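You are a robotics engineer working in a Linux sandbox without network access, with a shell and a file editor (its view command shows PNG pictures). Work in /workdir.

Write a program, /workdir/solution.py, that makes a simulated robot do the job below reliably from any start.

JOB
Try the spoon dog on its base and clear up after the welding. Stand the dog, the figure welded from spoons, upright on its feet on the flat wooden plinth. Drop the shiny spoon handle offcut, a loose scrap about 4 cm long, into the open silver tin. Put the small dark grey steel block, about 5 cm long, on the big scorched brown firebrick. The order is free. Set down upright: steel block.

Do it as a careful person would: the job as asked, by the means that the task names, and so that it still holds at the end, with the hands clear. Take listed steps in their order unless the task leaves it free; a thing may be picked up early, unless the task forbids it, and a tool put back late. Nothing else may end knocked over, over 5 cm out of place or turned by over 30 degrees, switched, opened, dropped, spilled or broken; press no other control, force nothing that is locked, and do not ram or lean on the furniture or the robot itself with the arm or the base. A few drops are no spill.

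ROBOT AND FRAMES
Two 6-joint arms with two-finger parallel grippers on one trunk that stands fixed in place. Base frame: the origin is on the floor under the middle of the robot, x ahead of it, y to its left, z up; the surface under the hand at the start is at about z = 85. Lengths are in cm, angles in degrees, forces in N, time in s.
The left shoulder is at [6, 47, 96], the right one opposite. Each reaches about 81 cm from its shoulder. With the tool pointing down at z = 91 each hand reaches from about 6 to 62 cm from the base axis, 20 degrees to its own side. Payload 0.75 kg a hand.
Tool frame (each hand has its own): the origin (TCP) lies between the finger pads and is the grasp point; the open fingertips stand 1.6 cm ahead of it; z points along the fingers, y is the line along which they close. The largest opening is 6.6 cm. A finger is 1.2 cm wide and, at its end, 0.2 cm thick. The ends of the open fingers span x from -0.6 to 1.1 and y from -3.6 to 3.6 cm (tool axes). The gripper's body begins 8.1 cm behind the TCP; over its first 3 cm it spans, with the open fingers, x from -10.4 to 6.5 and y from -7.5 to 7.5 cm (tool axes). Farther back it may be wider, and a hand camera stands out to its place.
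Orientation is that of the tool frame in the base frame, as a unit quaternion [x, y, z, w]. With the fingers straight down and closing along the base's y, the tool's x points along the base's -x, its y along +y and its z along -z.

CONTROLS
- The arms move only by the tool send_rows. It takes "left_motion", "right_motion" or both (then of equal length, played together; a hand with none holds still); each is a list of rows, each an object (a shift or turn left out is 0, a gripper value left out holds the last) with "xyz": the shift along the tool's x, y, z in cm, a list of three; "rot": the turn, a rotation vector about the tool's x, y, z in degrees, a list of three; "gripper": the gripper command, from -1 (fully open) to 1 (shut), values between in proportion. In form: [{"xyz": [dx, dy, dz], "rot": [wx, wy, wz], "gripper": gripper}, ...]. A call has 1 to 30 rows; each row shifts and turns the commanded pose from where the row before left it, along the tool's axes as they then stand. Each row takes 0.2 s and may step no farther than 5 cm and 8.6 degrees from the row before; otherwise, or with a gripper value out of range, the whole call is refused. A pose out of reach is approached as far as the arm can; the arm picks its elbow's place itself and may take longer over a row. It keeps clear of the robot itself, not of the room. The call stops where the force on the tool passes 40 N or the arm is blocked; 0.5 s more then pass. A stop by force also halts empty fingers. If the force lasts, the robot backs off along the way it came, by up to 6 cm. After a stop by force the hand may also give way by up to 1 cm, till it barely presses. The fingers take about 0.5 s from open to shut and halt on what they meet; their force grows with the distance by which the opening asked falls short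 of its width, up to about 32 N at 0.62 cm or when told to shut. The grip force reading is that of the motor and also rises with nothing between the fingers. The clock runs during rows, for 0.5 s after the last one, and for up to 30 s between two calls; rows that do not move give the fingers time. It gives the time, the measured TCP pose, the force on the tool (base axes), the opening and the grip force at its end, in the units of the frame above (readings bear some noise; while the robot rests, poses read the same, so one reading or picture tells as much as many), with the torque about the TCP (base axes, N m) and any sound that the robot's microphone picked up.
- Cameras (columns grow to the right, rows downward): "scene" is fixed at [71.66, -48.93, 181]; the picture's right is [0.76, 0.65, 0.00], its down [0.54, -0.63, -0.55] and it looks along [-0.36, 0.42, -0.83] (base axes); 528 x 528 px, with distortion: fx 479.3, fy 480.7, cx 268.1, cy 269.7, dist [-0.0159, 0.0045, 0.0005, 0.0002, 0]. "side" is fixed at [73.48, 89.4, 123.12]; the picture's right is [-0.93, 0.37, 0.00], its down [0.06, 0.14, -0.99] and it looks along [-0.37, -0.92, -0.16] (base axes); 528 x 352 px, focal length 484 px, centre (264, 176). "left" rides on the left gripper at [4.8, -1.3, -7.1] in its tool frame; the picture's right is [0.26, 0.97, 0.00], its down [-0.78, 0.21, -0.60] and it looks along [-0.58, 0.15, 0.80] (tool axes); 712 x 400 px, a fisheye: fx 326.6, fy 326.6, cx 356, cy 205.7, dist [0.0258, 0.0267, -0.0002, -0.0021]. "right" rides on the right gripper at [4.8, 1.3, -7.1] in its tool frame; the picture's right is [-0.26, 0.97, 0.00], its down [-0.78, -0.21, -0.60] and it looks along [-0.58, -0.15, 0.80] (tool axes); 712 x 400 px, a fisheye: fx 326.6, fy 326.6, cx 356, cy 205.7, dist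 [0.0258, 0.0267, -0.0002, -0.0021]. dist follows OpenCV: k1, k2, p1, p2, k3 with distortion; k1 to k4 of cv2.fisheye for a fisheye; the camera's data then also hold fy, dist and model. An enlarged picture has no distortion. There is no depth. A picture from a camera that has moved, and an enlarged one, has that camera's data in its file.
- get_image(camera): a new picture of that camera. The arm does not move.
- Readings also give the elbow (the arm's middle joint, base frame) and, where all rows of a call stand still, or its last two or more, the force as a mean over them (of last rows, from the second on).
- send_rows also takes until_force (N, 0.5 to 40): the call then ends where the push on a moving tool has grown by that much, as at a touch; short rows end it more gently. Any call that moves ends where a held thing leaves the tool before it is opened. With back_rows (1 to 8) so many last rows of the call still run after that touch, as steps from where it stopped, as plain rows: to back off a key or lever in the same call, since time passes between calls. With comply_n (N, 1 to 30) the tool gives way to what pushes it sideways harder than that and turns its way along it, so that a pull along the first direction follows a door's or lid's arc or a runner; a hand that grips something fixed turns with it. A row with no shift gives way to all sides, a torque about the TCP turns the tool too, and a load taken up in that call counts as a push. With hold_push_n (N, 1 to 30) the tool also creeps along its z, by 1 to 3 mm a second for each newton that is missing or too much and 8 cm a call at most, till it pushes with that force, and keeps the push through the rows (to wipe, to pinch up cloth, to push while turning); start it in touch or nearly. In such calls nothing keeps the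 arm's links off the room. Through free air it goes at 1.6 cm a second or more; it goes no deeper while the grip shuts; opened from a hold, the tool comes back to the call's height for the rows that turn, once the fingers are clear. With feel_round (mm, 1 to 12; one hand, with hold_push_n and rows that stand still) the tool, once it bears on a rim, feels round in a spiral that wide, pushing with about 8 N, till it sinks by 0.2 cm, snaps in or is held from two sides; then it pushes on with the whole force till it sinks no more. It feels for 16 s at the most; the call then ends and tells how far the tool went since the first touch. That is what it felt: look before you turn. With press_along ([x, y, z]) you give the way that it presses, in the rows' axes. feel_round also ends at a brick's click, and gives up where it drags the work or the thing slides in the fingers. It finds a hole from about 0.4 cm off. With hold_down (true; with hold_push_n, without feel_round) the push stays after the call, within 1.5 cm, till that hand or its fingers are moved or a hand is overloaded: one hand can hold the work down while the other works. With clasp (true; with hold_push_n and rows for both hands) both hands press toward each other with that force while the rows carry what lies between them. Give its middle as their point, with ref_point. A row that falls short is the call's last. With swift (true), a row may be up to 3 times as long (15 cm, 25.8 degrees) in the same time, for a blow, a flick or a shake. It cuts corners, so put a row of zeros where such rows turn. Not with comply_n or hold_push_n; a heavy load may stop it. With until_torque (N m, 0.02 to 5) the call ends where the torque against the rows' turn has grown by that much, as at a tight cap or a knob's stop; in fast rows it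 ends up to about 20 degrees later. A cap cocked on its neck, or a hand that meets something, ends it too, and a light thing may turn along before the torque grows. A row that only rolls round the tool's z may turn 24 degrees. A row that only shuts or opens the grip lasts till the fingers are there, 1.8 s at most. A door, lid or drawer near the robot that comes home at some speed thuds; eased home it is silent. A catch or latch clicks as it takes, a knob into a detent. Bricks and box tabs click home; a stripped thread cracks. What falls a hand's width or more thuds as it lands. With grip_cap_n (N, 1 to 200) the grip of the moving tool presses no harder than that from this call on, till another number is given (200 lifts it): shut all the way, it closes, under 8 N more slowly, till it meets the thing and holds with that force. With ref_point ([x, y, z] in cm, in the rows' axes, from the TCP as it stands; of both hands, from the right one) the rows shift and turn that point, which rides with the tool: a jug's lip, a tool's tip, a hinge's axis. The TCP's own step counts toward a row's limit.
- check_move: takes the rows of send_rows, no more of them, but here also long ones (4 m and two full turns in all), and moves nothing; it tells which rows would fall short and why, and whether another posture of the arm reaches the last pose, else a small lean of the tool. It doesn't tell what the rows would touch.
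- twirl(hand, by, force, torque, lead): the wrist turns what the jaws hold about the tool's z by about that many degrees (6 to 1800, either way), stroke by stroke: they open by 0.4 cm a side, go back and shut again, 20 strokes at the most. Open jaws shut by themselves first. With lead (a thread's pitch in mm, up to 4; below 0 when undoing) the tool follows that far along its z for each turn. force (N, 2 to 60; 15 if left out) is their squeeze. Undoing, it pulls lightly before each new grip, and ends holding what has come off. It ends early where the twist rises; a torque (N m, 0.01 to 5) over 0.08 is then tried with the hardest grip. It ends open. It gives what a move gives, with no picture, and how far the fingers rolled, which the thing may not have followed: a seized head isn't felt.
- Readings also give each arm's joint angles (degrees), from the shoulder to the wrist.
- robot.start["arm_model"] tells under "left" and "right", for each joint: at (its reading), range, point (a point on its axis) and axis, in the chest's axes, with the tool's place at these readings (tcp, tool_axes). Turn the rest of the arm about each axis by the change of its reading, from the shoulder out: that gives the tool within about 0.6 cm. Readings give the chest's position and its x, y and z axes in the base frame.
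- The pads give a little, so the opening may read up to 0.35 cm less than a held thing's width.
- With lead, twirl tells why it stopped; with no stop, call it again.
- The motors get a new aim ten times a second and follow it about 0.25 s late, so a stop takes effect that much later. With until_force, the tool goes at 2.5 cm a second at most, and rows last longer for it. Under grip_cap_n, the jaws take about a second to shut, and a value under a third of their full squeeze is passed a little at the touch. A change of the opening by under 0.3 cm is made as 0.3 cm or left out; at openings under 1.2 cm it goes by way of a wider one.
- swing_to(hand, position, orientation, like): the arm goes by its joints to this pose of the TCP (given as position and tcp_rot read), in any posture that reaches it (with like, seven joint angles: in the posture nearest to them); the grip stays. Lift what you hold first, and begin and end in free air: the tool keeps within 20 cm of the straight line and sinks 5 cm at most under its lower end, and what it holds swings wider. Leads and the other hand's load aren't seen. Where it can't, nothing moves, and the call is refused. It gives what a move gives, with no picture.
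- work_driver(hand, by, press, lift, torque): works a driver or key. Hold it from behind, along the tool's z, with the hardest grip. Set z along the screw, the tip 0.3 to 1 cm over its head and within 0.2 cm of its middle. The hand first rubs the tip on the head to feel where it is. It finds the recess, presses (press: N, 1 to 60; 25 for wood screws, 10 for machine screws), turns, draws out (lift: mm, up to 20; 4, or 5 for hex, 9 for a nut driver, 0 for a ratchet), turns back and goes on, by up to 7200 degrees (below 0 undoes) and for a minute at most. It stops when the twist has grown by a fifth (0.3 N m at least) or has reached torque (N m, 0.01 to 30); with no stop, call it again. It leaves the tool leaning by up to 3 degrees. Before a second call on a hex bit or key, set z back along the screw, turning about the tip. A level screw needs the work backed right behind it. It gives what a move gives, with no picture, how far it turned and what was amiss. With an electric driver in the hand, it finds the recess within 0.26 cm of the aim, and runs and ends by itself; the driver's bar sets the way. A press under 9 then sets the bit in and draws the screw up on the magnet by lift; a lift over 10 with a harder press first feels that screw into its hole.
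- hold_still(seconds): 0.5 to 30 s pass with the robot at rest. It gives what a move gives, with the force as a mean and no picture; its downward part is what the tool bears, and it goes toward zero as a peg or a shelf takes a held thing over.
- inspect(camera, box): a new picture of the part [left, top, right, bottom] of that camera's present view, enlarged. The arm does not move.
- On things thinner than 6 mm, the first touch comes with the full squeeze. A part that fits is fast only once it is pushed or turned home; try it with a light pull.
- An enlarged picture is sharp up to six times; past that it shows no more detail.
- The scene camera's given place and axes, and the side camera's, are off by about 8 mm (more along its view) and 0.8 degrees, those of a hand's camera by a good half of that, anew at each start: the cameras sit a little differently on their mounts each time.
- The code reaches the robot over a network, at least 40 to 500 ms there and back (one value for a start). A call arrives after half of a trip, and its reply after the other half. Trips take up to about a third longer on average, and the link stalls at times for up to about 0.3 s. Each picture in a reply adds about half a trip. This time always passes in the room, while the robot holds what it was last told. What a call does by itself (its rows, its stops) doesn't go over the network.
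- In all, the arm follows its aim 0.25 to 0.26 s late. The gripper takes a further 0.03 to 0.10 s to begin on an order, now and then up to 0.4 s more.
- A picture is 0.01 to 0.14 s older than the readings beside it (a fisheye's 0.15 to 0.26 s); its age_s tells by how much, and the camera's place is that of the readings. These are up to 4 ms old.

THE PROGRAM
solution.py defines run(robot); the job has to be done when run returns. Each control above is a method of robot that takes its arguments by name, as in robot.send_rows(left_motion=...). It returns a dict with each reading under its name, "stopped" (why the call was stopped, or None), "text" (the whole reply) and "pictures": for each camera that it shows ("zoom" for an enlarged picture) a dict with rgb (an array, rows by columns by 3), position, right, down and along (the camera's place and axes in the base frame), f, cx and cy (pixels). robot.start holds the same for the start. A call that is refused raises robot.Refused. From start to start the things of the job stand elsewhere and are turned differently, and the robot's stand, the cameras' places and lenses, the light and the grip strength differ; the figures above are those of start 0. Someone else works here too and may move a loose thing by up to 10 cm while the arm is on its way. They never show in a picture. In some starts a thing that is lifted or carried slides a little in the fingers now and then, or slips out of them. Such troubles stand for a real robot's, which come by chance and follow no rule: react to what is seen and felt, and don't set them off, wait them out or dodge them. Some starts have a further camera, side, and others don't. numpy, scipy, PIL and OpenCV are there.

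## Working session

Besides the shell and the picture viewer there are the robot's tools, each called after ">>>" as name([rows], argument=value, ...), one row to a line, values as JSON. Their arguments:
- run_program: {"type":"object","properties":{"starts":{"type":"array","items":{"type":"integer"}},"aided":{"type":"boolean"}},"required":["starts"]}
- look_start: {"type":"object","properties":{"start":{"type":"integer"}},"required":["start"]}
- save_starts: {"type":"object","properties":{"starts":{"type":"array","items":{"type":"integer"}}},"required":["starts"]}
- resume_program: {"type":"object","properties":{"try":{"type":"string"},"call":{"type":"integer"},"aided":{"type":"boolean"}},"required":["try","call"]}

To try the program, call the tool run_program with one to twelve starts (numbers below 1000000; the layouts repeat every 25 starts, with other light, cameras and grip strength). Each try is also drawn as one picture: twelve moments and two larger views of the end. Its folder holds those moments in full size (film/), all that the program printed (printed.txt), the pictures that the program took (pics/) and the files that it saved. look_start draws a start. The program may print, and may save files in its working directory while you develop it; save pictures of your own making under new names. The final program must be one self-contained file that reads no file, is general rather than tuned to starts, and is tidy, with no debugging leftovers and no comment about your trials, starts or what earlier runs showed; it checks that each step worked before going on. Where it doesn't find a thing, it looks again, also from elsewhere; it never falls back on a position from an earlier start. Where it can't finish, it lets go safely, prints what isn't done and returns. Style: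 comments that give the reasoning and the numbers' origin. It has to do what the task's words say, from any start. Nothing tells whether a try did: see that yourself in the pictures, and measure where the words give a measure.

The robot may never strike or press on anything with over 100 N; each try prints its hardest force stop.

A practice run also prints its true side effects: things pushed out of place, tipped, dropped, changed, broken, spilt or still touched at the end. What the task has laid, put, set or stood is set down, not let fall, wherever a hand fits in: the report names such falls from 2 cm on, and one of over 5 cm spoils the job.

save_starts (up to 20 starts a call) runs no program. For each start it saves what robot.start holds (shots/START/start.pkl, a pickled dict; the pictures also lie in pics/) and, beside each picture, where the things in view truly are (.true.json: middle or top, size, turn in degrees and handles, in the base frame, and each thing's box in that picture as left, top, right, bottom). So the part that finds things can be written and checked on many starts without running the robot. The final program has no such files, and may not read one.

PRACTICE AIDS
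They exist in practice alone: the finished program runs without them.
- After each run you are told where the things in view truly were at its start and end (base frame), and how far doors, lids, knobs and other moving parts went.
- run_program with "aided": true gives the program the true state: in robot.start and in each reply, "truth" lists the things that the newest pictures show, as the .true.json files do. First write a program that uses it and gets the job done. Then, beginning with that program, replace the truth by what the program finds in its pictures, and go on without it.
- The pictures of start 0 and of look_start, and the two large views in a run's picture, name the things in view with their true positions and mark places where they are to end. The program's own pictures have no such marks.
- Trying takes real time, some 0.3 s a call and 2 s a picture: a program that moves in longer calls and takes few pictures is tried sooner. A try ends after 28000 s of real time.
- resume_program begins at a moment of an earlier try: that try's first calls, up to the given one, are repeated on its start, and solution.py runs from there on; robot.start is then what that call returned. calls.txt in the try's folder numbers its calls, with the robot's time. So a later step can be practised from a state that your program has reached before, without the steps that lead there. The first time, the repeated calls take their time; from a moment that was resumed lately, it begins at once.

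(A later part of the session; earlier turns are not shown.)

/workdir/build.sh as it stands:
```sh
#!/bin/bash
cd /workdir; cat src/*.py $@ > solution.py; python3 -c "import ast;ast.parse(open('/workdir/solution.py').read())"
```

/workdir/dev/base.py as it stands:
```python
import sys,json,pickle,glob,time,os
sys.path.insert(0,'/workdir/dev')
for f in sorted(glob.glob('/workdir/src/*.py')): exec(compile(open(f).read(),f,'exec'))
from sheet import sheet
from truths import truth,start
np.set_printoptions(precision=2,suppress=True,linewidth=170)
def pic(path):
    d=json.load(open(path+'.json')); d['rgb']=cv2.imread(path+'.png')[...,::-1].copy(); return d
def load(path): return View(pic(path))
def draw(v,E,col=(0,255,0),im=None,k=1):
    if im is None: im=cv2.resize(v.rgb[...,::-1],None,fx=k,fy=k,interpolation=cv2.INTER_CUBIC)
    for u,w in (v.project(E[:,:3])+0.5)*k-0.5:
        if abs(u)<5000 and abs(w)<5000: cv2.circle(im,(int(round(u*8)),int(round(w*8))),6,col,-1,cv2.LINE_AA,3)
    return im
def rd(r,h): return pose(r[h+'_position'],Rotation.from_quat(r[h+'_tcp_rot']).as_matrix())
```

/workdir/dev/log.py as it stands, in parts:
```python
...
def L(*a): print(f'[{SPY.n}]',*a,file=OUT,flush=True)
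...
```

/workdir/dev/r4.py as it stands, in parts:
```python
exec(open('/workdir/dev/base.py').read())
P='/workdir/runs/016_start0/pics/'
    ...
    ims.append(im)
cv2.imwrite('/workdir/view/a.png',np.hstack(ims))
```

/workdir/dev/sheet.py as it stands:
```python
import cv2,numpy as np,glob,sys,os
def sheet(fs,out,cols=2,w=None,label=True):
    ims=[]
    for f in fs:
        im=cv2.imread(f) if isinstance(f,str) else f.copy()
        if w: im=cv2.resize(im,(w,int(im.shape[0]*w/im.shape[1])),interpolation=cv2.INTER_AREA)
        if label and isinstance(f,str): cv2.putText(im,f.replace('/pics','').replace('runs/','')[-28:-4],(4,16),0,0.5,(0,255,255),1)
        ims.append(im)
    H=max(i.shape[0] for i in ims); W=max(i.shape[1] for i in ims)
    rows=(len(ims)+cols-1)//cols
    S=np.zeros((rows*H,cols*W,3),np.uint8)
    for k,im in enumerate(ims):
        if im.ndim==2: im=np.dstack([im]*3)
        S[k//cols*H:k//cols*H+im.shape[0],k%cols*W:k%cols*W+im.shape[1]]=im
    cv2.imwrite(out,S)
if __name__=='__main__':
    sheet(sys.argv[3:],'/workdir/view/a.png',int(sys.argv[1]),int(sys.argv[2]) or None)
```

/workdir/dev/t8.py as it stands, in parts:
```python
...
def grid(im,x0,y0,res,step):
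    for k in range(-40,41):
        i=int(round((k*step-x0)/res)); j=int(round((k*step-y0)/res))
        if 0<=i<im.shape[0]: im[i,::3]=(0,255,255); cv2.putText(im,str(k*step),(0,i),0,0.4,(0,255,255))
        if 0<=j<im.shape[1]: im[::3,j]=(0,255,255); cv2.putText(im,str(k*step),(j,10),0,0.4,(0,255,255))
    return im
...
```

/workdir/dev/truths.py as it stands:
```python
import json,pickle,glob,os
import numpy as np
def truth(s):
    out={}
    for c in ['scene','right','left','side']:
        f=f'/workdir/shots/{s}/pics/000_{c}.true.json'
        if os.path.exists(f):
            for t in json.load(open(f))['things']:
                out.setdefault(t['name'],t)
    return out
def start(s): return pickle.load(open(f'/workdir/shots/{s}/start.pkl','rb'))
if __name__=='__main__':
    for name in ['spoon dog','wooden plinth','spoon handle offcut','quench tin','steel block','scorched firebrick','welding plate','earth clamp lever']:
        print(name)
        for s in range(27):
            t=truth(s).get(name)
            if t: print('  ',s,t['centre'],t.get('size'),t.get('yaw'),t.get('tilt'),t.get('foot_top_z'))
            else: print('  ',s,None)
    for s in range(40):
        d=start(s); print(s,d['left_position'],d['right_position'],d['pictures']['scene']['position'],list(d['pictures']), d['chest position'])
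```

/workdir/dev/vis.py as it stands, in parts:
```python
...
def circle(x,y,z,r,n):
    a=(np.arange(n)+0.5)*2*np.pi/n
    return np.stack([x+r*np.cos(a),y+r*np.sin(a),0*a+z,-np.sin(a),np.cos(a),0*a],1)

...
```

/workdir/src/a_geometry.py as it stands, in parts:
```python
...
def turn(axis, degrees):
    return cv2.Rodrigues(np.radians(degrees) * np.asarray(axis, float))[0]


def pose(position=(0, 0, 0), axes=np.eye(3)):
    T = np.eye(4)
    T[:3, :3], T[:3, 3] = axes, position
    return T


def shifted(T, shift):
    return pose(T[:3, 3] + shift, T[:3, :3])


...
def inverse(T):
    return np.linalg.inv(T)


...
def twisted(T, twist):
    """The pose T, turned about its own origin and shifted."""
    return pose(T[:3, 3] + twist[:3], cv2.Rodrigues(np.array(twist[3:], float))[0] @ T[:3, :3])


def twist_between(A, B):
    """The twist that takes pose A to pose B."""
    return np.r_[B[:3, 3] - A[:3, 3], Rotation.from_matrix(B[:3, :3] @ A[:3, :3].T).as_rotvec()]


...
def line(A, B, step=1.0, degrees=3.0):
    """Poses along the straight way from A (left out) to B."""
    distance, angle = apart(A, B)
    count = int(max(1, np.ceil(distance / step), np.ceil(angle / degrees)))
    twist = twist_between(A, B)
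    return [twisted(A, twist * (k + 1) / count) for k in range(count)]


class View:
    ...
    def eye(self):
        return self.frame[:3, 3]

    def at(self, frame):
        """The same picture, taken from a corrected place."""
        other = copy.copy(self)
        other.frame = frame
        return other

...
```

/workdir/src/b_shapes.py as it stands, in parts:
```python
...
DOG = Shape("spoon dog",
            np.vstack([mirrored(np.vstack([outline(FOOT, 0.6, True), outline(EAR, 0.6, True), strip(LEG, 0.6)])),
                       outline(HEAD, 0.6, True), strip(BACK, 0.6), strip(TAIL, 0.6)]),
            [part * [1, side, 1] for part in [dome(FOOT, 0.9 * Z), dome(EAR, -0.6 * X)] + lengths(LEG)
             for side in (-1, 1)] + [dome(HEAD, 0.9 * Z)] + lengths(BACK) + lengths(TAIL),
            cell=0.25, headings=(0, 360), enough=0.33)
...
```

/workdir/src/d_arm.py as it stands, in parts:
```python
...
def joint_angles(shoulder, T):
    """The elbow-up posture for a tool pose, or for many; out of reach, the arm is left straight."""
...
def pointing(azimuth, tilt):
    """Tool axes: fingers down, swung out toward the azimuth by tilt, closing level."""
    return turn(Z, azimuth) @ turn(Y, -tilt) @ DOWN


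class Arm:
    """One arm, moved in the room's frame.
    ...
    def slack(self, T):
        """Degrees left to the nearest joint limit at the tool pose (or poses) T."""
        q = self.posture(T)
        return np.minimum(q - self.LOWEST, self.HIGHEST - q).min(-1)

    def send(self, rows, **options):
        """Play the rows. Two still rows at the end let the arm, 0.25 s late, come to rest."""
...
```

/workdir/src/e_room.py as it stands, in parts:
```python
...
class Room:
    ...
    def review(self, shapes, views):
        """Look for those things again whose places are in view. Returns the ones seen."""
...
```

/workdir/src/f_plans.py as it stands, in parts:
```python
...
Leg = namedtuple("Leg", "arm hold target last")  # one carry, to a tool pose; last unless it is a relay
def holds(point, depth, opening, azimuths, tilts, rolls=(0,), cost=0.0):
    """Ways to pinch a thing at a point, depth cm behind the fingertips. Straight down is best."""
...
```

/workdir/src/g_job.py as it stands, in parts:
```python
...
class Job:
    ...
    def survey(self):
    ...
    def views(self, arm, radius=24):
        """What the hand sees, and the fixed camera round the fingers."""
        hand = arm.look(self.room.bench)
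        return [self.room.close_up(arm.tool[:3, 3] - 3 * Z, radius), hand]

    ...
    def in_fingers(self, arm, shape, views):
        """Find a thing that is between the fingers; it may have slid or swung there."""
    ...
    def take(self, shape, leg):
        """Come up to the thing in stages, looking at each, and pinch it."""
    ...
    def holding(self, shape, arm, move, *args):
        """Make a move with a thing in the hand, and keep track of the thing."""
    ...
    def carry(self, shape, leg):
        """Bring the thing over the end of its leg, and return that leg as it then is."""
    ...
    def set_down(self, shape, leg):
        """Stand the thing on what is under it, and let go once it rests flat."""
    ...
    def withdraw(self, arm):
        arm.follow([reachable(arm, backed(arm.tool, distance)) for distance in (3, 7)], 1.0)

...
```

```bash
cd /workdir; sed 's/  */ /g' runs/017_start0/out.txt | cut -c1-175 | tail -n +7; echo; sed 's/  */ /g' runs/017_start4/out.txt | cut -c1-175 | sed -n 7,40p
```

```text
[10] look right (245, 299) [-0.5 -1.33 -0.09] [-0.6 -3.2 3.4]
[11] travel right True [ 24. -47. 114.] (5, 3) left 0.7 gap 6.59
[12] travel left True [ 24. 4. 113.] (5, 3) left 0.3 gap 6.59
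[13] look left (370, 470) [-0.78 -1.69 0.17] [-1.4 1.5 -2.3]
[13] seek steel block True 0.61 2nd 0.34 [24.84 -7.67 87. ] 79 | true [24.69 -7.62 88.2 ] yaw 79 tilt 0
[13] seek offcut True 0.63 2nd 0.36 [29.61 7.77 87.01] 68 | true [29.47 7.78 87.5 ] yaw 68 tilt 6
[13] PLAN offcut right az-0 roll-9 tilt15 cost 5.3 last [ 70.32 -21.06 100.56]
[15] travel left True [ 24. 47. 114.] (5, 3) left 0.2 gap 6.59
[17] travel right True [28. 6. 96.] (5, 3) left 0.3 gap 2.25
[18] look right (92, 110) [-0.47 -0.02 -0.19] [ 0.1 -0.4 0.9]
[19] seek offcut True 0.75 2nd 0.34 [29.61 7.79 87.02] 69 | true [29.47 7.78 87.5 ] yaw 68 tilt 6
[21] move True left [0.18 0.03 0.04] 0.2
[23] seek offcut True 0.76 2nd 0.3 [29.62 7.76 87.03] 68 | true [29.47 7.78 87.5 ] yaw 68 tilt 6
[27] move True left [ 0.08 -0.28 -0.03] 0.1
[28] look right (58, 66) NO FIX
[29] seek offcut True 0.57 2nd 0.35 [29.64 7.83 87.04] 70 | true [29.47 7.78 87.5 ] yaw 68 tilt 6
[30] shut gap 1.01 32.2
[33] travel right True [ 70. -21. 101.] (5, 1.2) left 0.7 gap 1.01
[35] in fingers 0.43 [ 71.84 -20.46 100. ] pitch 64.7 roll 21.9 chg [-0.35 -0.1 0.19] [ 0.3 1.5 -0.1] | true [ 71.31 -20.75 99.9 ] yaw -87 tilt 74
[38] SOUND ['heard: thud'] []
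[40] in fingers 0.08 NONE | true [ 67.91 -19.75 85.9 ] yaw -111 tilt 167
[42] PLAN spoon dog right az-0 roll0 tilt-0 cost 0.0 last [ 37.14 -35.66 100.4 ]
[45] travel right True [ 41. -15. 105.] (5, 3) left 1.5 gap 3.61
[47] seek spoon dog True 0.55 2nd 0.2 [ 42.76 -13.94 87.02] 29 | true [ 42.7 -13.89 96.2 ] yaw 28 tilt 0
[49] move True left [-0.1 -0.02 -0.21] 0.3
[51] seek spoon dog True 0.55 2nd 0.22 [ 42.72 -13.96 87.02] 29 | true [ 42.7 -13.89 96.2 ] yaw 28 tilt 0
[55] move True left [-0.12 0.02 -0.23] 0.4
[57] seek spoon dog True 0.6 2nd 0.21 [ 42.71 -14. 87.03] 29 | true [ 42.7 -13.89 96.2 ] yaw 28 tilt 0
[58] shut gap 0.8 32.4
[59] travel right True [ 37. -36. 102.] (5, 1.2) left 0.9 gap 0.8
[61] in fingers 0.45 [ 39.48 -35.08 90.23] pitch -1.3 roll 0.4 chg [0.16 0.12 0.11] [ 0.4 -0.5 -0.6] | true [ 39.24 -35.1 99.3 ] yaw 8 tilt 1
[62] move True left [ 0.03 0. -0.07] 0.5
[65] press left [-0.13 0.08 -0.17] gap 0.8 [9.3, 3.0, 14.0]
[67] in fingers 0.43 [ 39.33 -35.37 89.69] pitch -0.2 roll 0.3 chg [-0.78 0.03 -0.14] [ 0.1 4.1 -0.1] | true [ 39.24 -35.3 98.7 ] yaw 8 tilt 0
[70] in fingers 0.66 [ 39.23 -35.4 89.53] pitch 0.3 roll 0.2 chg [-0.11 -0.02 -0.15] [-0.1 0.5 0.1] | true [ 39.24 -35.3 98.7 ] yaw 8 tilt 0
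[74] seek spoon dog True 0.73 2nd 0.3 [ 39.26 -35.41 89.51] 8 | true [ 39.24 -35.3 98.7 ] yaw 8 tilt 0
[74] PLAN steel block left az-0 roll0 tilt-0 cost 1.4 last [43.14 5.94 92.17]
[76] travel right True [ 24. -47. 114.] (5, 3) left 0.4 gap 3.59
[78] travel left True [25. -7. 96.] (5, 3) left 0.7 gap 5.0
[80] seek steel block True 0.69 2nd 0.35 [28.85 -1.63 87. ] 80 | true [28.68 -1.62 88.2 ] yaw 80 tilt 0
[80] TROUBLE the steel block is not where it was
[82] PLAN steel block left az180 roll0 tilt-0 cost 1.2 last [43.21 5.09 92.18]
[85] travel left True [29. -2. 96.] (5, 3) left 0.6 gap 5.0
[86] look left (270, 296) [-0.28 -0.05 -0.03] [-0.4 0.8 -0.3]
[87] seek plinth False 0.7 2nd 0.56 [ 39.4 -35.41 86.97] 8 | true [ 39.14 -35.3 88.2 ] yaw -172 tilt 0
[87] seek steel block True 0.74 2nd 0.18 [28.85 -1.63 86.99] 80 | true [28.68 -1.62 88.2 ] yaw 80 tilt 0
[91] move True left [ 0.05 0.08 -0.07] 0.4
[93] seek steel block True 0.82 2nd 0.24 [28.86 -1.61 86.98] 80 | true [28.68 -1.62 88.2 ] yaw 80 tilt 0
[95] move True left [ 0.03 -0.07 -0.08] 0.5
[97] seek steel block True 0.77 2nd 0.41 [28.85 -1.61 86.98] 80 | true [28.68 -1.62 88.2 ] yaw 80 tilt 0
[98] shut gap 1.95 31.5
[99] travel left True [43. 5. 94.] (5, 1.2) left 0.7 gap 1.95
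[100] look left (192, 210) [-0.25 0.3 0.05] [0.1 0. 0.2]
[101] in fingers 0.61 [42.91 5.96 90.68] pitch -0.7 roll 0.6 chg [ 0.26 0.22 -0.04] [ 0.3 -0.2 0.9] | true [42.87 6.01 92. ] yaw 92 tilt 0
[101] seek firebrick True 0.68 2nd 0.42 [41.93 6.56 86.99] -7 | true [41.87 6.6 88.5 ] yaw -7 tilt 0
[101] PLAN steel block left az179 roll0 tilt0 cost 1.2 last [44.04 6.57 92.11]
[102] travel left True [44. 7. 94.] (5, 1.2) left 0.7 gap 1.95
[104] in fingers 0.69 [43.94 6.82 90.59] pitch -0.3 roll -0.6 chg [-0.04 -0.09 -0.09] [-1.2 0.4 0.4] | true [43.77 6.91 92. ] yaw 97 tilt 0
[105] move True left [ 0.04 -0.07 -0.04] 0.4
[106] press left [-0.08 -0.04 0.07] gap 1.95 [10.5, -11.2, 5.1]
[108] in fingers 0.7 [44.1 6.92 89.7 ] pitch 0.5 roll -1.4 chg [-0.07 -0.02 -0.09] [-1.2 -0.1 -0. ] | true [43.87 7.11 91.2 ] yaw 96 tilt 1
[111] in fingers 0.69 [44.14 6.97 89.74] pitch 0.5 roll -3.5 chg [ 0.04 -0.04 0.04] [-2. 0.1 -0.4] | true [43.87 7.11 91.1 ] yaw 96 tilt 0
[115] seek steel block True 0.68 2nd 0.3 [43.96 7.07 89.86] 96 | true [43.87 7.11 91.1 ] yaw 96 tilt 0
[116] travel left True [ 24. 47. 114.] (5, 3) left 0.5 gap 5.04
[122] seek steel block True 0.59 2nd 0.34 [43.95 7.13 89.86] 96 | true [43.87 7.11 91.1 ] yaw 96 tilt 0
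[122] end t 237.1

[9] look right (554, 628) [-0.79 0.6 -0.11] [0.4 1.7 2.3]
[10] travel right True [ 24. -47. 114.] (5, 3) left 0.2 gap 6.6
[11] travel left True [ 26. 26. 113.] (5, 3) left 0.5 gap 6.6
[12] look left (374, 442) [-0.26 0.42 -0.03] [ 1.2 -0.8 0.8]
[12] seek steel block True 0.71 2nd 0.25 [27.02 18.53 86.99] 82 | true [26.82 18.54 88.2 ] yaw 82 tilt 0
[12] seek offcut True 0.61 2nd 0.26 [29.7 34.28 87. ] 70 | true [29.77 34.93 87.5 ] yaw 68 tilt 6
[12] PLAN spoon dog left az-0 roll-22 tilt10 cost 2.9 last [ 35.09 -7.27 100.39]
[14] travel left True [ 39. 14. 104.] (5, 3) left 0.3 gap 3.6
[16] seek spoon dog True 0.58 2nd 0.13 [43.04 13.15 87.01] 29 | true [42.91 13.2 96.2 ] yaw 28 tilt 0
[18] move True left [-0.03 -0.11 -0.24] 0.3
[20] seek spoon dog True 0.57 2nd 0.14 [43.03 13.16 87.02] 29 | true [42.91 13.2 96.2 ] yaw 28 tilt 0
[21] move True left [0.09 0.08 0.08] 0.4
[23] seek spoon dog True 0.58 2nd 0.14 [43.02 13.15 87.01] 28 | true [42.91 13.2 96.2 ] yaw 28 tilt 0
[24] shut gap 0.76 32.1
[25] travel left True [ 35. -7. 102.] (5, 1.2) left 1.0 gap 0.23
[25] TROUBLE the spoon dog is not where it should be
[28] travel left True [ 24. 47. 114.] (5, 3) left 0.7 gap 3.63
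[33] seek spoon dog False 0.26 2nd 0.22 [ 50.69 -17.33 87. ] 1 | true [ 35.95 -12.08 91.9 ] yaw -14 tilt 106
[34] travel right True [ 24. -4. 113.] (5, 3) left 0.4 gap 6.6
[35] seek spoon dog False 0.12 2nd 0.12 [26.28 3.31 87. ] -100 | true [ 35.95 -12.08 91.9 ] yaw -14 tilt 106
[36] travel right True [ 28. -12. 113.] (5, 3) left 1.3 gap 6.6
[37] seek spoon dog False 0.2 2nd 0.17 [24. -9.95 89.49] -78 | true [ 35.95 -12.08 91.9 ] yaw -14 tilt 106
[38] travel right True [ 24. -47. 114.] (5, 3) left 0.7 gap 6.6
[39] travel left True [ 34. 6. 113.] (5, 3) left 0.2 gap 3.63
[40] seek spoon dog False 0.22 2nd 0.2 [28.13 -9.93 89.49] -92 | true [ 35.95 -12.08 91.9 ] yaw -14 tilt 106
[41] travel left True [ 24. 47. 114.] (5, 3) left 0.4 gap 3.63
[42] travel right True [ 24. -4. 113.] (5, 3) left 0.4 gap 6.6
[43] seek spoon dog False 0.21 2nd 0.18 [52.1 38.56 89.86] -87 | true [ 35.95 -12.08 91.9 ] yaw -14 tilt 106
[44] travel right True [ 24. -47. 114.] (3.5, 2.5) left 0.3 gap 6.6
[45] travel left True [ 26. 26. 113.] (5, 3) left 0.5 gap 3.63
[46] seek spoon dog False 0.26 2nd 0.2 [ 50.69 -17.33 87. ] 1 | true [ 35.95 -12.08 91.9 ] yaw -14 tilt 106
[47] travel left True [ 22. 14. 113.] (5, 3) left 0.2 gap 3.63
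[48] seek spoon dog False 0.26 2nd 0.23 [ 50.69 -17.33 87. ] 1 | true [ 35.95 -12.08 91.9 ] yaw -14 tilt 106
[49] travel left True [ 28. 38. 113.] (5, 3) left 0.5 gap 3.63
```

```bash
cd /workdir && cat > dev/exp7.py <<'E'

def _run(robot):
    job=Job(robot); job.survey(); room=job.room; arm=room.arms[1]
    for roll in (8,-8,12,15):
        hold=holds((-2.5,0,10.04),0.75,3.6,(0,),(0,),(roll,))[0]
        leg=Leg(arm,hold,room.at[DOG]@hold.grip,False)
        L('=== roll',roll)
        job.take(DOG,leg)
        job.in_fingers(arm,DOG,job.views(arm))
        job.holding(DOG,arm,arm.follow,[shifted(arm.tool,2*Z)],1.0)
        job.in_fingers(arm,DOG,job.views(arm)); L('gap',arm.gap)
        T=arm.tool
        job.holding(DOG,arm,arm.follow,[shifted(T,-5*X),T,shifted(T,-5*X),T],1.5)
        job.in_fingers(arm,DOG,job.views(arm)); L('gap',arm.gap)
        job.set_down(DOG,job.carry(DOG,leg))
        job.withdraw(arm)
        room.review([DOG],job.views(arm))
E
./build.sh dev/log.py dev/exp7.py; python3 dev/sheet.py 2 700 runs/017_start4/film/0[12]*.png runs/017_start4/film/11*.png; ls runs/017_start4/film
```

```text
00_0s.png
01_30s.png
02_58s.png
03_85s.png
04_114s.png
05_147s.png
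06_194s.png
07_231s.png
08_291s.png
09_347s.png
10_441s.png
11_526s.png
```

>>> run_program(starts=[0], aided=true)

```text
start 0: the program ran to its end; ended at 265 s after 182 calls; force stops 0; side effects: none; picture: runs/018_start0/film.png
truly, at the start (base frame, cm): spoon dog middle [43.6, -12.2, 96.2], turned -152.0 degrees; wooden plinth middle [40.0, -33.6, 88.2], turned -172.0 degrees; spoon handle offcut middle [30.4, 9.5, 87.5], turned -112.0 degrees; quench tin middle [72.0, -18.6, 90.7], turned 3.0 degrees; steel block middle [25.6, -5.9, 88.2], turned -11.0 degrees; scorched firebrick middle [41.9, 6.8, 88.5], turned -90.0 degrees; bent spoon leg middle [32.9, 36.7, 91.1], turned -80.0 degrees; welding plate middle [38.8, -15.3, 86.0], turned -90.0 degrees; teaspoon middle [31.5, 51.0, 85.4], turned -90.0 degrees; teaspoon middle [39.9, 48.5, 85.4], turned -93.0 degrees; bent spoon leg middle [37.6, 29.5, 91.1], turned -110.0 degrees; teaspoon middle [44.6, 48.0, 85.4], turned -86.0 degrees; spoon handle middle [34.1, 62.5, 85.4], turned to 0.0 degrees (shut 0.0, open 90.0); spoon handle middle [39.2, 61.5, 85.4], turned to 0.0 degrees (shut 0.0, open 90.0); spoon handle middle [44.8, 61.5, 85.4], turned to 0.0 degrees (shut 0.0, open 90.0); earth clamp lever middle [26.3, 20.0, 89.8], turned to -1.0 degrees (shut 0.0, open 22.0)
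truly, at the end (base frame, cm): spoon dog middle [44.5, -11.8, 96.2], turned -151.0 degrees; wooden plinth middle [40.0, -33.6, 88.2], turned -172.0 degrees; spoon handle offcut middle [30.4, 9.5, 87.5], turned -112.0 degrees; quench tin middle [72.0, -18.6, 90.7], turned 3.0 degrees; steel block middle [25.6, -5.9, 88.2], turned -11.0 degrees; scorched firebrick middle [41.9, 6.8, 88.5], turned -90.0 degrees; welding plate middle [38.8, -15.3, 86.0], turned -90.0 degrees; bent spoon leg middle [32.9, 36.7, 91.1], turned -80.0 degrees; teaspoon middle [31.5, 51.0, 85.4], turned -90.0 degrees; teaspoon middle [39.9, 48.5, 85.4], turned -93.0 degrees; spoon handle middle [34.1, 62.5, 85.4], turned to 0.0 degrees (shut 0.0, open 90.0); bent spoon leg middle [37.6, 29.5, 91.1], turned -110.0 degrees; spoon handle middle [39.2, 61.5, 85.4], turned to 0.0 degrees (shut 0.0, open 90.0); teaspoon middle [44.6, 48.0, 85.4], turned -86.0 degrees; earth clamp lever middle [26.3, 20.0, 89.8], turned to -1.0 degrees (shut 0.0, open 22.0); spoon handle middle [44.8, 61.5, 85.4], turned to 0.0 degrees (shut 0.0, open 90.0)
truly, parts that move: spoon handle turns from 0 (shut) to 90 (open) degrees: 0 at the start, 0 to 0 on the way, 0 at the end; spoon handle turns from 0 (shut) to 90 (open) degrees: 0 at the start, 0 to 0 on the way, 0 at the end; spoon handle turns from 0 (shut) to 90 (open) degrees: 0 at the start, 0 to 0 on the way, 0 at the end; earth clamp lever turns from 0 (shut) to 22 (open) degrees: -1 at the start, -1 to -1 on the way, -1 at the end; lamp head turns from 0 (shut) to 60 (open) degrees: 0 at the start, 0 to 0 on the way, 0 at the end; lamp arm turns from 0 (shut) to 35 (open) degrees: 0 at the start, 0 to 0 on the way, 0 at the end
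```

```bash
cd /workdir && sed 's/  */ /g' runs/018_start0/out.txt | cut -c1-175 | sed -n '/=== roll/,$p' | grep -v "move\|seek\|look"
```

```text
[13] === roll 8
[15] travel left True [ 24. 47. 114.] (5, 3) left 0.2 gap 6.59
[16] travel right True [ 41. -16. 105.] (5, 3) left 0.4 gap 3.59
[33] shut gap 0.8 31.7
[35] in fingers 0.45 [ 42.54 -13.96 86.89] pitch 0.9 roll 0.2 chg [-0.14 0.13 -0.15] [0.1 0.9 1.7] | true [ 42.7 -13.89 96.2 ] yaw 29 tilt 0
[38] in fingers 0.39 [ 42.33 -14.09 88.36] pitch 1.6 roll 0.1 chg [-0.09 0.03 -0.09] [-0. 0.2 0.4] | true [ 42.6 -13.99 97.8 ] yaw 29 tilt 1
[38] gap 0.8
[41] in fingers 0.44 [ 42.45 -13.97 89.38] pitch 0.5 roll 0.3 chg [ 0.01 -0.01 0.04] [ 0. 0.1 -0. ] | true [ 42.6 -13.99 98.8 ] yaw 29 tilt 1
[41] gap 0.8
[42] travel right True [ 41. -15. 99.] (5, 1.2) left 1.3 gap 0.8
[44] in fingers 0.45 [ 43.2 -13.9 87.26] pitch -1.0 roll -0.2 chg [0.03 0.06 0. ] [ 0.3 -0.3 -0.1] | true [ 43.1 -13.99 96.6 ] yaw 28 tilt 2
[45] travel right True [ 41. -15. 99.] (5, 1.2) left 0.3 gap 0.8
[47] in fingers 0.44 [ 43.03 -13.89 88.39] pitch -2.4 roll -0.1 chg [-0.05 -0.05 0.02] [-0.2 0. 0. ] | true [ 42.8 -13.99 97.7 ] yaw 28 tilt 3
[52] press left [-0.09 -0.06 0.06] gap 0.8 [9.6, 9.1, 8.1]
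[54] in fingers 0.45 [ 42.75 -13.89 86.93] pitch 0.5 roll 0.1 chg [-0.69 0.03 -0.13] [0. 4.1 0.8] | true [ 42.9 -13.79 96.2 ] yaw 28 tilt 0
[57] in fingers 0.59 [ 42.8 -13.94 87.01] pitch 0.5 roll 0.1 chg [ 0.02 -0.07 0.08] [ 0. 0.1 -0.5] | true [ 42.9 -13.79 96.2 ] yaw 28 tilt 0
[60] === roll -8
[62] travel right True [ 41. -14. 105.] (5, 3) left 1.8 gap 3.59
[77] shut gap 0.8 32.3
[79] in fingers 0.47 [ 42.81 -13.89 87.11] pitch 0.4 roll -0.1 chg [-0.07 0.05 0.08] [-0.1 0.4 0.3] | true [ 42.9 -13.79 96.3 ] yaw 28 tilt 0
[82] in fingers 0.44 [ 42.47 -14.19 88.64] pitch 1.4 roll -0.4 chg [-0.16 0.03 -0.04] [-0.1 0.5 0.3] | true [ 42.7 -13.99 97.9 ] yaw 28 tilt 1
[82] gap 0.8
[85] in fingers 0.46 [ 42.69 -14.52 90.23] pitch 1.2 roll -2.7 chg [-0.27 -0.59 -0.18] [-2.8 1.6 -0.9] | true [ 42.7 -13.99 99.3 ] yaw 28 tilt 3
[85] gap 0.8
[86] travel right True [ 41. -15. 100.] (5, 1.2) left 1.5 gap 0.78
[88] in fingers 0.49 [ 42.87 -13.95 87.01] pitch 0.7 roll -0.4 chg [-0.31 0.01 -0.1 ] [0.1 1.6 0.3] | true [ 42.9 -13.79 96.2 ] yaw 29 tilt 0
[89] travel right True [ 41. -15. 100.] (5, 1.2) left 0.3 gap 0.8
[91] in fingers 0.51 [ 43.17 -13.75 88.29] pitch -1.8 roll -0.0 chg [-0.08 0. -0.04] [-0.3 0.2 0.1] | true [ 43. -13.79 97.5 ] yaw 28 tilt 3
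[93] press left [-0.07 0.01 -0.04] gap 0.8 [15.8, 15.1, 5.1]
[95] in fingers 0.56 [ 43.06 -14.02 87.06] pitch 0.3 roll -0.4 chg [-0.62 -0.11 -0.12] [-0.3 3.9 -0.9] | true [ 43.1 -13.89 96.2 ] yaw 28 tilt 0
[98] in fingers 0.56 [ 43.07 -14.04 87.09] pitch 0.3 roll -0.3 chg [-0. -0.02 0.03] [ 0.1 -0.1 -0.3] | true [ 43.1 -13.89 96.2 ] yaw 28 tilt 0
[101] === roll 12
[103] travel right True [ 42. -16. 105.] (5, 3) left 1.8 gap 3.59
[114] shut gap 0.8 32.5
[116] in fingers 0.44 [ 42.93 -13.93 86.85] pitch 0.4 roll -0.1 chg [-0.06 0.12 -0.19] [-0.2 0.4 1.5] | true [ 43. -13.79 96.2 ] yaw 28 tilt 0
[119] in fingers 0.4 [ 42.58 -14.16 87.95] pitch 1.4 roll -0.4 chg [-0.01 0.01 -0.06] [-0.2 0. 0.6] | true [ 42.9 -13.99 97.4 ] yaw 29 tilt 1
[119] gap 0.8
[122] in fingers 0.4 [ 42.67 -13.82 88.17] pitch -0.3 roll 0.1 chg [0.28 0.1 0.06] [ 0.5 -1.5 0.3] | true [ 42.7 -13.89 97.7 ] yaw 29 tilt 1
[122] gap 0.8
[123] travel right True [ 41. -15. 100.] (5, 1.2) left 0.5 gap 0.8
[125] in fingers 0.4 [ 43.53 -13.58 88.23] pitch -1.8 roll -0.0 chg [-0.01 -0.04 0.07] [-0. -0.1 -0.4] | true [ 43.3 -13.69 97.6 ] yaw 26 tilt 2
[128] press left [-0.18 0.03 0.1 ] gap 0.8 [19.7, 13.6, 2.6]
[130] in fingers 0.42 [ 43.48 -13.92 87.02] pitch -0.9 roll -0.3 chg [-0.37 -0.04 -0.03] [-0.2 2.2 0.4] | true [ 43.4 -13.89 96.4 ] yaw 27 tilt 1
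[133] in fingers 0.5 [ 43.36 -14.05 86.94] pitch 9.0 roll 0.3 chg [-0.17 -0.06 -0.08] [ 0.7 9.9 -0.8] | true [ 44.7 -13.29 95.9 ] yaw 27 tilt 8
[134] shut gap 0.88 31.7
[135] press left [ 0.04 -0.09 0. ] gap 0.73 [14.4, 9.8, 3.4]
[137] in fingers 0.37 [ 43.27 -13.99 86.89] pitch 0.9 roll -0.4 chg [ 1.33 -0.09 0.59] [-1. -7.8 0.6] | true [ 43.4 -13.79 96.2 ] yaw 27 tilt 0
[140] in fingers 0.57 [ 43.3 -14.03 87.01] pitch 0.3 roll -0.1 chg [ 0.01 -0.05 0.11] [ 0.3 -0.5 -0.6] | true [ 43.3 -13.79 96.2 ] yaw 27 tilt 0
[143] === roll 15
[145] travel right True [ 42. -17. 105.] (5, 3) left 1.7 gap 3.63
[155] shut gap 0.8 31.3
[157] in fingers 0.35 [ 43.22 -13.98 87.11] pitch -1.0 roll 0.4 chg [0.01 0.01 0.06] [ 0.4 -1. 0.2] | true [ 43.3 -13.79 96.2 ] yaw 28 tilt 0
[160] in fingers 0.33 [ 43.07 -14.14 88.52] pitch -0.9 roll 0.6 chg [ 0.12 -0. 0.24] [ 0.4 -0.8 -0.4] | true [ 43.2 -13.89 97.4 ] yaw 28 tilt 1
[160] gap 0.8
[163] in fingers 0.35 [ 43.15 -13.74 88.63] pitch -2.0 roll 0.8 chg [ 0.22 0.02 -0.09] [ 0.1 -0.9 0.5] | true [ 43.1 -13.69 97.8 ] yaw 28 tilt 1
[163] gap 0.8
[164] travel right True [ 42. -15. 99.] (5, 1.2) left 0.2 gap 0.8
[166] in fingers 0.34 [ 43.89 -13.85 88.7 ] pitch -2.7 roll -0.2 chg [ 0.03 -0. -0.04] [-0.1 -0.2 -0.1] | true [ 43.7 -13.69 97.9 ] yaw 28 tilt 2
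[169] press left [-0.01 -0.06 0.04] gap 0.82 [11.2, 6.8, 14.1]
[171] in fingers 0.36 [ 43.48 -13.68 87.15] pitch -1.7 roll 0.6 chg [-0.35 0.01 0.03] [ 0.1 1.4 -0. ] | true [ 43.5 -13.49 96.2 ] yaw 28 tilt 0
[174] press left [ 0.14 -0.03 0.79] gap 0.48 [6.5, 3.1, 14.3]
[176] in fingers 0.39 [ 43.51 -13.64 86.91] pitch -0.2 roll 0.1 chg [-0.19 -0.25 0.58] [-0.9 1.9 1.8] | true [ 43.6 -13.49 96.2 ] yaw 29 tilt 0
[179] in fingers 0.52 [ 43.51 -13.63 86.99] pitch -0.3 roll 0.3 chg [0.01 0.01 0.08] [ 0.2 -0.1 -0.1] | true [ 43.6 -13.49 96.2 ] yaw 29 tilt 0
[182] end t 263.9
```

```bash
cd /workdir
cat > dev/exp8.py <<'E'

import pickle
def run(robot):
    rng=np.random.default_rng(1); data=[]
    arms=[Arm(robot,s) for s in ('left','right')]
    for arm in arms: arm.cmd=arm.read.copy()
    def goto(arm,T,pace):
        rows=[]; path=[]
        for step in line(arm.cmd,T,pace,min(8,2.5*pace)):
            D=inverse(arm.cmd)@step; rows.append({"xyz":D[:3,3].tolist(),"rot":np.degrees(twist_between(np.eye(4),D)[3:]).tolist()}); arm.cmd=step; path.append(step)
        ok=arm.send(rows); data.append((arm.side,np.array(path),arm.read,ok,arm.reply[arm.side+'_force'],pace)); return ok
    for arm in arms: goto(arm,arm.home,3)
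    for arm in arms:
        for big in range(5):
            az=-arm.sign*rng.uniform(10,40); r=[25,35,42,46,52][big]; tilt=[0,0,0,10,35][big]
            c=pose(arm.shoulder+turn(Z,az)@X*r+Z*17,pointing(az+rng.uniform(-20,20),tilt))
            goto(arm,c,3)
            for k in range(9):
                size=[3,3,1,3,0.5,3,1,0.3,3][k]
                T=twisted(c if size==3 else arm.cmd,np.r_[rng.normal(0,size*.6,3).clip(-size,size),rng.normal(0,size*.02,3)])
                if arm.slack(T)>0: goto(arm,T,1.5 if size==3 else .7)
        goto(arm,arm.home,3)
    pickle.dump(data,open('lag.pkl','wb'))
E
./build.sh dev/exp8.py
```

```text
(no output)
```

>>> run_program(starts=[0,4,17])

```text
start 0: the program ran to its end; ended at 169 s after 99 calls; force stops 0; side effects: none; picture: runs/019_start0/film.png
truly, at the start (base frame, cm): spoon dog middle [43.6, -12.2, 96.2], turned -152.0 degrees; wooden plinth middle [40.0, -33.6, 88.2], turned -172.0 degrees; spoon handle offcut middle [30.4, 9.5, 87.5], turned -112.0 degrees; quench tin middle [72.0, -18.6, 90.7], turned 3.0 degrees; steel block middle [25.6, -5.9, 88.2], turned -11.0 degrees; scorched firebrick middle [41.9, 6.8, 88.5], turned -90.0 degrees; bent spoon leg middle [32.9, 36.7, 91.1], turned -80.0 degrees; welding plate middle [38.8, -15.3, 86.0], turned -90.0 degrees; teaspoon middle [31.5, 51.0, 85.4], turned -90.0 degrees; teaspoon middle [39.9, 48.5, 85.4], turned -93.0 degrees; bent spoon leg middle [37.6, 29.5, 91.1], turned -110.0 degrees; teaspoon middle [44.6, 48.0, 85.4], turned -86.0 degrees; spoon handle middle [34.1, 62.5, 85.4], turned to 0.0 degrees (shut 0.0, open 90.0); spoon handle middle [39.2, 61.5, 85.4], turned to 0.0 degrees (shut 0.0, open 90.0); spoon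 handle middle [44.8, 61.5, 85.4], turned to 0.0 degrees (shut 0.0, open 90.0); earth clamp lever middle [26.3, 20.0, 89.8], turned to -1.0 degrees (shut 0.0, open 22.0)
truly, at the end (base frame, cm): spoon dog middle [43.6, -12.2, 96.2], turned -152.0 degrees; wooden plinth middle [40.0, -33.6, 88.2], turned -172.0 degrees; spoon handle offcut middle [30.4, 9.5, 87.5], turned -112.0 degrees; quench tin middle [72.0, -18.6, 90.7], turned 3.0 degrees; steel block middle [25.6, -5.9, 88.2], turned -11.0 degrees; scorched firebrick middle [41.9, 6.8, 88.5], turned -90.0 degrees; bent spoon leg middle [32.9, 36.7, 91.1], turned -80.0 degrees; teaspoon middle [31.5, 51.0, 85.4], turned -90.0 degrees; teaspoon middle [39.9, 48.5, 85.4], turned -93.0 degrees; bent spoon leg middle [37.6, 29.5, 91.1], turned -110.0 degrees; spoon handle middle [34.1, 62.5, 85.4], turned to 0.0 degrees (shut 0.0, open 90.0); teaspoon middle [44.6, 48.0, 85.4], turned -86.0 degrees; spoon handle middle [39.2, 61.5, 85.4], turned to 0.0 degrees (shut 0.0, open 90.0); earth clamp lever middle [26.3, 20.0, 89.8], turned to -1.0 degrees (shut 0.0, open 22.0); spoon handle middle [44.8, 61.5, 85.4], turned to 0.0 degrees (shut 0.0, open 90.0); earth clamp middle [26.3, 19.6, 86.2], turned -90.0 degrees
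truly, parts that move: spoon handle turns from 0 (shut) to 90 (open) degrees: 0 at the start, 0 to 0 on the way, 0 at the end; spoon handle turns from 0 (shut) to 90 (open) degrees: 0 at the start, 0 to 0 on the way, 0 at the end; spoon handle turns from 0 (shut) to 90 (open) degrees: 0 at the start, 0 to 0 on the way, 0 at the end; earth clamp lever turns from 0 (shut) to 22 (open) degrees: -1 at the start, -1 to -1 on the way, -1 at the end; lamp head turns from 0 (shut) to 60 (open) degrees: 0 at the start, 0 to 0 on the way, 0 at the end; spoon handle turns from 0 (shut) to 90 (open) degrees: 0 at the start, 0 to 0 on the way, 0 at the end; torch trigger slides from 0 (shut) to 5 (open) mm: -0 at the start, -0 to -0 on the way, -0 at the end

start 4: the program ran to its end; ended at 158 s after 99 calls; force stops 0; side effects: none; picture: runs/019_start4/film.png
truly, at the start (base frame, cm): spoon dog middle [43.6, 12.8, 96.2], turned -152.0 degrees; wooden plinth middle [38.0, -7.9, 88.2], turned -176.0 degrees; spoon handle offcut middle [30.4, 34.5, 87.5], turned -112.0 degrees; quench tin middle [71.6, 14.7, 90.7], turned 132.0 degrees; steel block middle [27.5, 18.1, 88.2], turned -8.0 degrees; scorched firebrick middle [41.9, 31.8, 88.5], turned -90.0 degrees; lamp arm middle [51.0, -55.4, 120.1], turned to 0.0 degrees (shut 0.0, open 35.0); earth clamp lever middle [26.3, 45.0, 89.8], turned to -1.0 degrees (shut 0.0, open 22.0); bent spoon leg middle [37.6, 54.5, 91.1], turned -110.0 degrees; earth clamp middle [26.3, 44.6, 86.2], turned -90.0 degrees; lamp button middle [48.6, -56.2, 86.6], slid to -0.0 (shut 0.0, open 0.4); bent spoon leg middle [32.9, 61.7, 91.1], turned -80.0 degrees; pliers middle [49.8, 51.1, 85.8], turned 90.0 degrees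; welding plate middle [38.8, 9.7, 86.0], turned -90.0 degrees; broken firebrick middle [59.9, 46.0, 86.5], turned -90.0 degrees
truly, at the end (base frame, cm): spoon dog middle [43.6, 12.8, 96.2], turned -152.0 degrees; wooden plinth middle [38.0, -7.9, 88.2], turned -176.0 degrees; spoon handle offcut middle [30.4, 34.5, 87.5], turned -112.0 degrees; quench tin middle [71.6, 14.7, 90.7], turned 132.0 degrees; steel block middle [27.5, 18.1, 88.2], turned -8.0 degrees; scorched firebrick middle [41.9, 31.8, 88.5], turned -90.0 degrees; earth clamp lever middle [26.3, 45.0, 89.8], turned to -1.0 degrees (shut 0.0, open 22.0); earth clamp middle [26.3, 44.6, 86.2], turned -90.0 degrees; lamp arm middle [51.0, -55.4, 120.1], turned to 0.0 degrees (shut 0.0, open 35.0); bent spoon leg middle [37.6, 54.5, 91.1], turned -110.0 degrees; bent spoon leg middle [32.9, 61.7, 91.1], turned -80.0 degrees; lamp button middle [48.6, -56.2, 86.6], slid to -0.0 (shut 0.0, open 0.4); pliers middle [49.8, 51.1, 85.8], turned 90.0 degrees; teaspoon middle [31.5, 76.0, 85.4], turned -90.0 degrees; teaspoon middle [39.9, 73.5, 85.4], turned -93.0 degrees; teaspoon middle [44.6, 73.0, 85.4], turned -86.0 degrees
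truly, parts that move: lamp arm turns from 0 (shut) to 35 (open) degrees: 0 at the start, 0 to 0 on the way, 0 at the end; earth clamp lever turns from 0 (shut) to 22 (open) degrees: -1 at the start, -1 to -1 on the way, -1 at the end; lamp button slides from 0 (shut) to 4 (open) mm: -0 at the start, -0 to -0 on the way, -0 at the end; tape hook slides from 0 (shut) to 70 (open) mm: -0 at the start, -0 to -0 on the way, -0 at the end

start 17: the program ran to its end; ended at 151 s after 99 calls; force stops 0; side effects: none; picture: runs/019_start17/film.png
truly, at the start (base frame, cm): spoon dog middle [48.6, -17.2, 96.2], turned -152.0 degrees; wooden plinth middle [44.1, -40.0, 88.2], turned 7.0 degrees; spoon handle offcut middle [35.4, 4.5, 87.5], turned -112.0 degrees; quench tin middle [72.0, -27.9, 90.7], turned 87.0 degrees; steel block middle [29.8, -6.6, 88.2], turned 152.0 degrees; scorched firebrick middle [46.9, 1.8, 88.5], turned -90.0 degrees; teaspoon middle [36.5, 45.9, 85.4], turned -90.0 degrees; bent spoon leg middle [37.9, 31.7, 91.1], turned -80.0 degrees; welding plate middle [43.7, -20.3, 86.0], turned -90.0 degrees; spoon handle middle [39.2, 57.5, 85.4], turned to 0.0 degrees (shut 0.0, open 90.0); teaspoon middle [44.9, 43.5, 85.4], turned -93.0 degrees; spoon handle middle [44.2, 56.5, 85.4], turned to 0.0 degrees (shut 0.0, open 90.0); teaspoon middle [49.7, 43.0, 85.4], turned -86.0 degrees; spoon handle middle [49.8, 56.5, 85.4], turned to 0.0 degrees (shut 0.0, open 90.0); bent spoon leg middle [42.6, 24.5, 91.1], turned -110.0 degrees; tablespoon middle [39.0, 68.4, 85.5], turned -89.0 degrees
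truly, at the end (base frame, cm): spoon dog middle [48.6, -17.2, 96.2], turned -152.0 degrees; wooden plinth middle [44.1, -40.0, 88.2], turned 7.0 degrees; spoon handle offcut middle [35.4, 4.5, 87.5], turned -112.0 degrees; quench tin middle [72.0, -27.9, 90.7], turned 87.0 degrees; steel block middle [29.8, -6.6, 88.2], turned 152.0 degrees; scorched firebrick middle [46.9, 1.8, 88.5], turned -90.0 degrees; teaspoon middle [36.5, 45.9, 85.4], turned -90.0 degrees; bent spoon leg middle [37.9, 31.7, 91.1], turned -80.0 degrees; spoon handle middle [39.2, 57.5, 85.4], turned to 0.0 degrees (shut 0.0, open 90.0); teaspoon middle [44.9, 43.5, 85.4], turned -93.0 degrees; spoon handle middle [44.2, 56.5, 85.4], turned to 0.0 degrees (shut 0.0, open 90.0); teaspoon middle [49.7, 43.0, 85.4], turned -86.0 degrees; tablespoon middle [39.0, 68.4, 85.5], turned -89.0 degrees; bent spoon leg middle [42.6, 24.5, 91.1], turned -110.0 degrees; spoon handle middle [49.8, 56.5, 85.4], turned to 0.0 degrees (shut 0.0, open 90.0); tablespoon middle [44.6, 67.4, 85.5], turned -92.0 degrees
truly, parts that move: spoon handle turns from 0 (shut) to 90 (open) degrees: 0 at the start, 0 to 0 on the way, 0 at the end; spoon handle turns from 0 (shut) to 90 (open) degrees: 0 at the start, 0 to 0 on the way, 0 at the end; spoon handle turns from 0 (shut) to 90 (open) degrees: 0 at the start, 0 to 0 on the way, 0 at the end; earth clamp lever turns from 0 (shut) to 22 (open) degrees: -1 at the start, -1 to -1 on the way, -1 at the end; torch trigger slides from 0 (shut) to 5 (open) mm: -0 at the start, -0 to -0 on the way, -0 at the end; spoon handle turns from 0 (shut) to 90 (open) degrees: 0 at the start, 0 to 0 on the way, 0 at the end
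```

```bash
cd /workdir; cat > dev/lag.py <<'E'
exec(open('/workdir/dev/base.py').read())
import matplotlib; matplotlib.use('Agg'); import matplotlib.pyplot as plt
fig,ax=plt.subplots(3,6,figsize=(18,9))
for r,st in enumerate((0,4,17)):
    data=pickle.load(open(f'/workdir/runs/019_start{st}/lag.pkl','rb'))
    print(st,'fails',sum(not d[3] for d in data))
    for side,mk in (('left','o'),('right','x')):
        sh=np.array([6,47 if side=='left' else -47,96.]); last=None; rows=[]
        for d in data:
            if d[0]!=side: continue
            qc=joint_angles(sh,d[1][-1]); qr=joint_angles(sh,d[2])
            if last is not None: rows.append(np.r_[qr-last,qc-qr,qr,np.hypot(*(d[2][:2,3]-sh[:2]))])
            last=qr
        rows=np.array(rows)
        for j in range(6): ax[r,j].scatter(rows[:,j].clip(-4,4),rows[:,6+j],c=rows[:,18],marker=mk,s=14,cmap='jet'); ax[r,j].grid(True)
plt.tight_layout(); plt.savefig('/workdir/view/a.png',dpi=85)
E
python3 dev/lag.py
```

```text
Traceback (most recent call last):
  File "/workdir/dev/lag.py", line 2, in <module>
    import matplotlib; matplotlib.use('Agg'); import matplotlib.pyplot as plt
    ^^^^^^^^^^^^^^^^^
ModuleNotFoundError: No module named 'matplotlib'
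```

```bash
cd /workdir && cat > dev/lag.py <<'E'
exec(open('/workdir/dev/base.py').read())
im=np.full((900,1560,3),255,np.uint8)
for r,st in enumerate((0,4,17)):
    data=pickle.load(open(f'/workdir/runs/019_start{st}/lag.pkl','rb'))
    print(st,'fails',sum(not d[3] for d in data))
    for side,mk in (('left',-1),('right',1)):
        sh=np.array([6,47 if side=='left' else -47,96.]); last=None; rows=[]
        for d in data:
            if d[0]!=side: continue
            qc=joint_angles(sh,d[1][-1]); qr=joint_angles(sh,d[2])
            if last is not None: rows.append(np.r_[qr-last,qc-qr,qr,np.hypot(*(d[2][:2,3]-sh[:2]))])
            last=qr
        rows=np.array(rows)
        for j in range(6):
            cx,cy=130+260*j,150+300*r
            for g in (-2,-1,0,1,2): cv2.line(im,(cx-120,cy-60*g),(cx+120,cy-60*g),(200,200,200) if g else (0,0,0),1)
            cv2.line(im,(cx,cy-140),(cx,cy+140),(0,0,0),1)
            for x,y,c in zip(rows[:,j].clip(-4,4),rows[:,6+j],rows[:,18]):
                col=cv2.applyColorMap(np.uint8([[np.clip((c-20)*7,0,255)]]),cv2.COLORMAP_JET)[0,0].tolist()
                cv2.circle(im,(int(cx+28*x),int(cy-60*y)),3,col,mk)
cv2.imwrite('/workdir/view/a.png',im)
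E
python3 dev/lag.py
```

```text
0 fails 0
4 fails 0
17 fails 0
```

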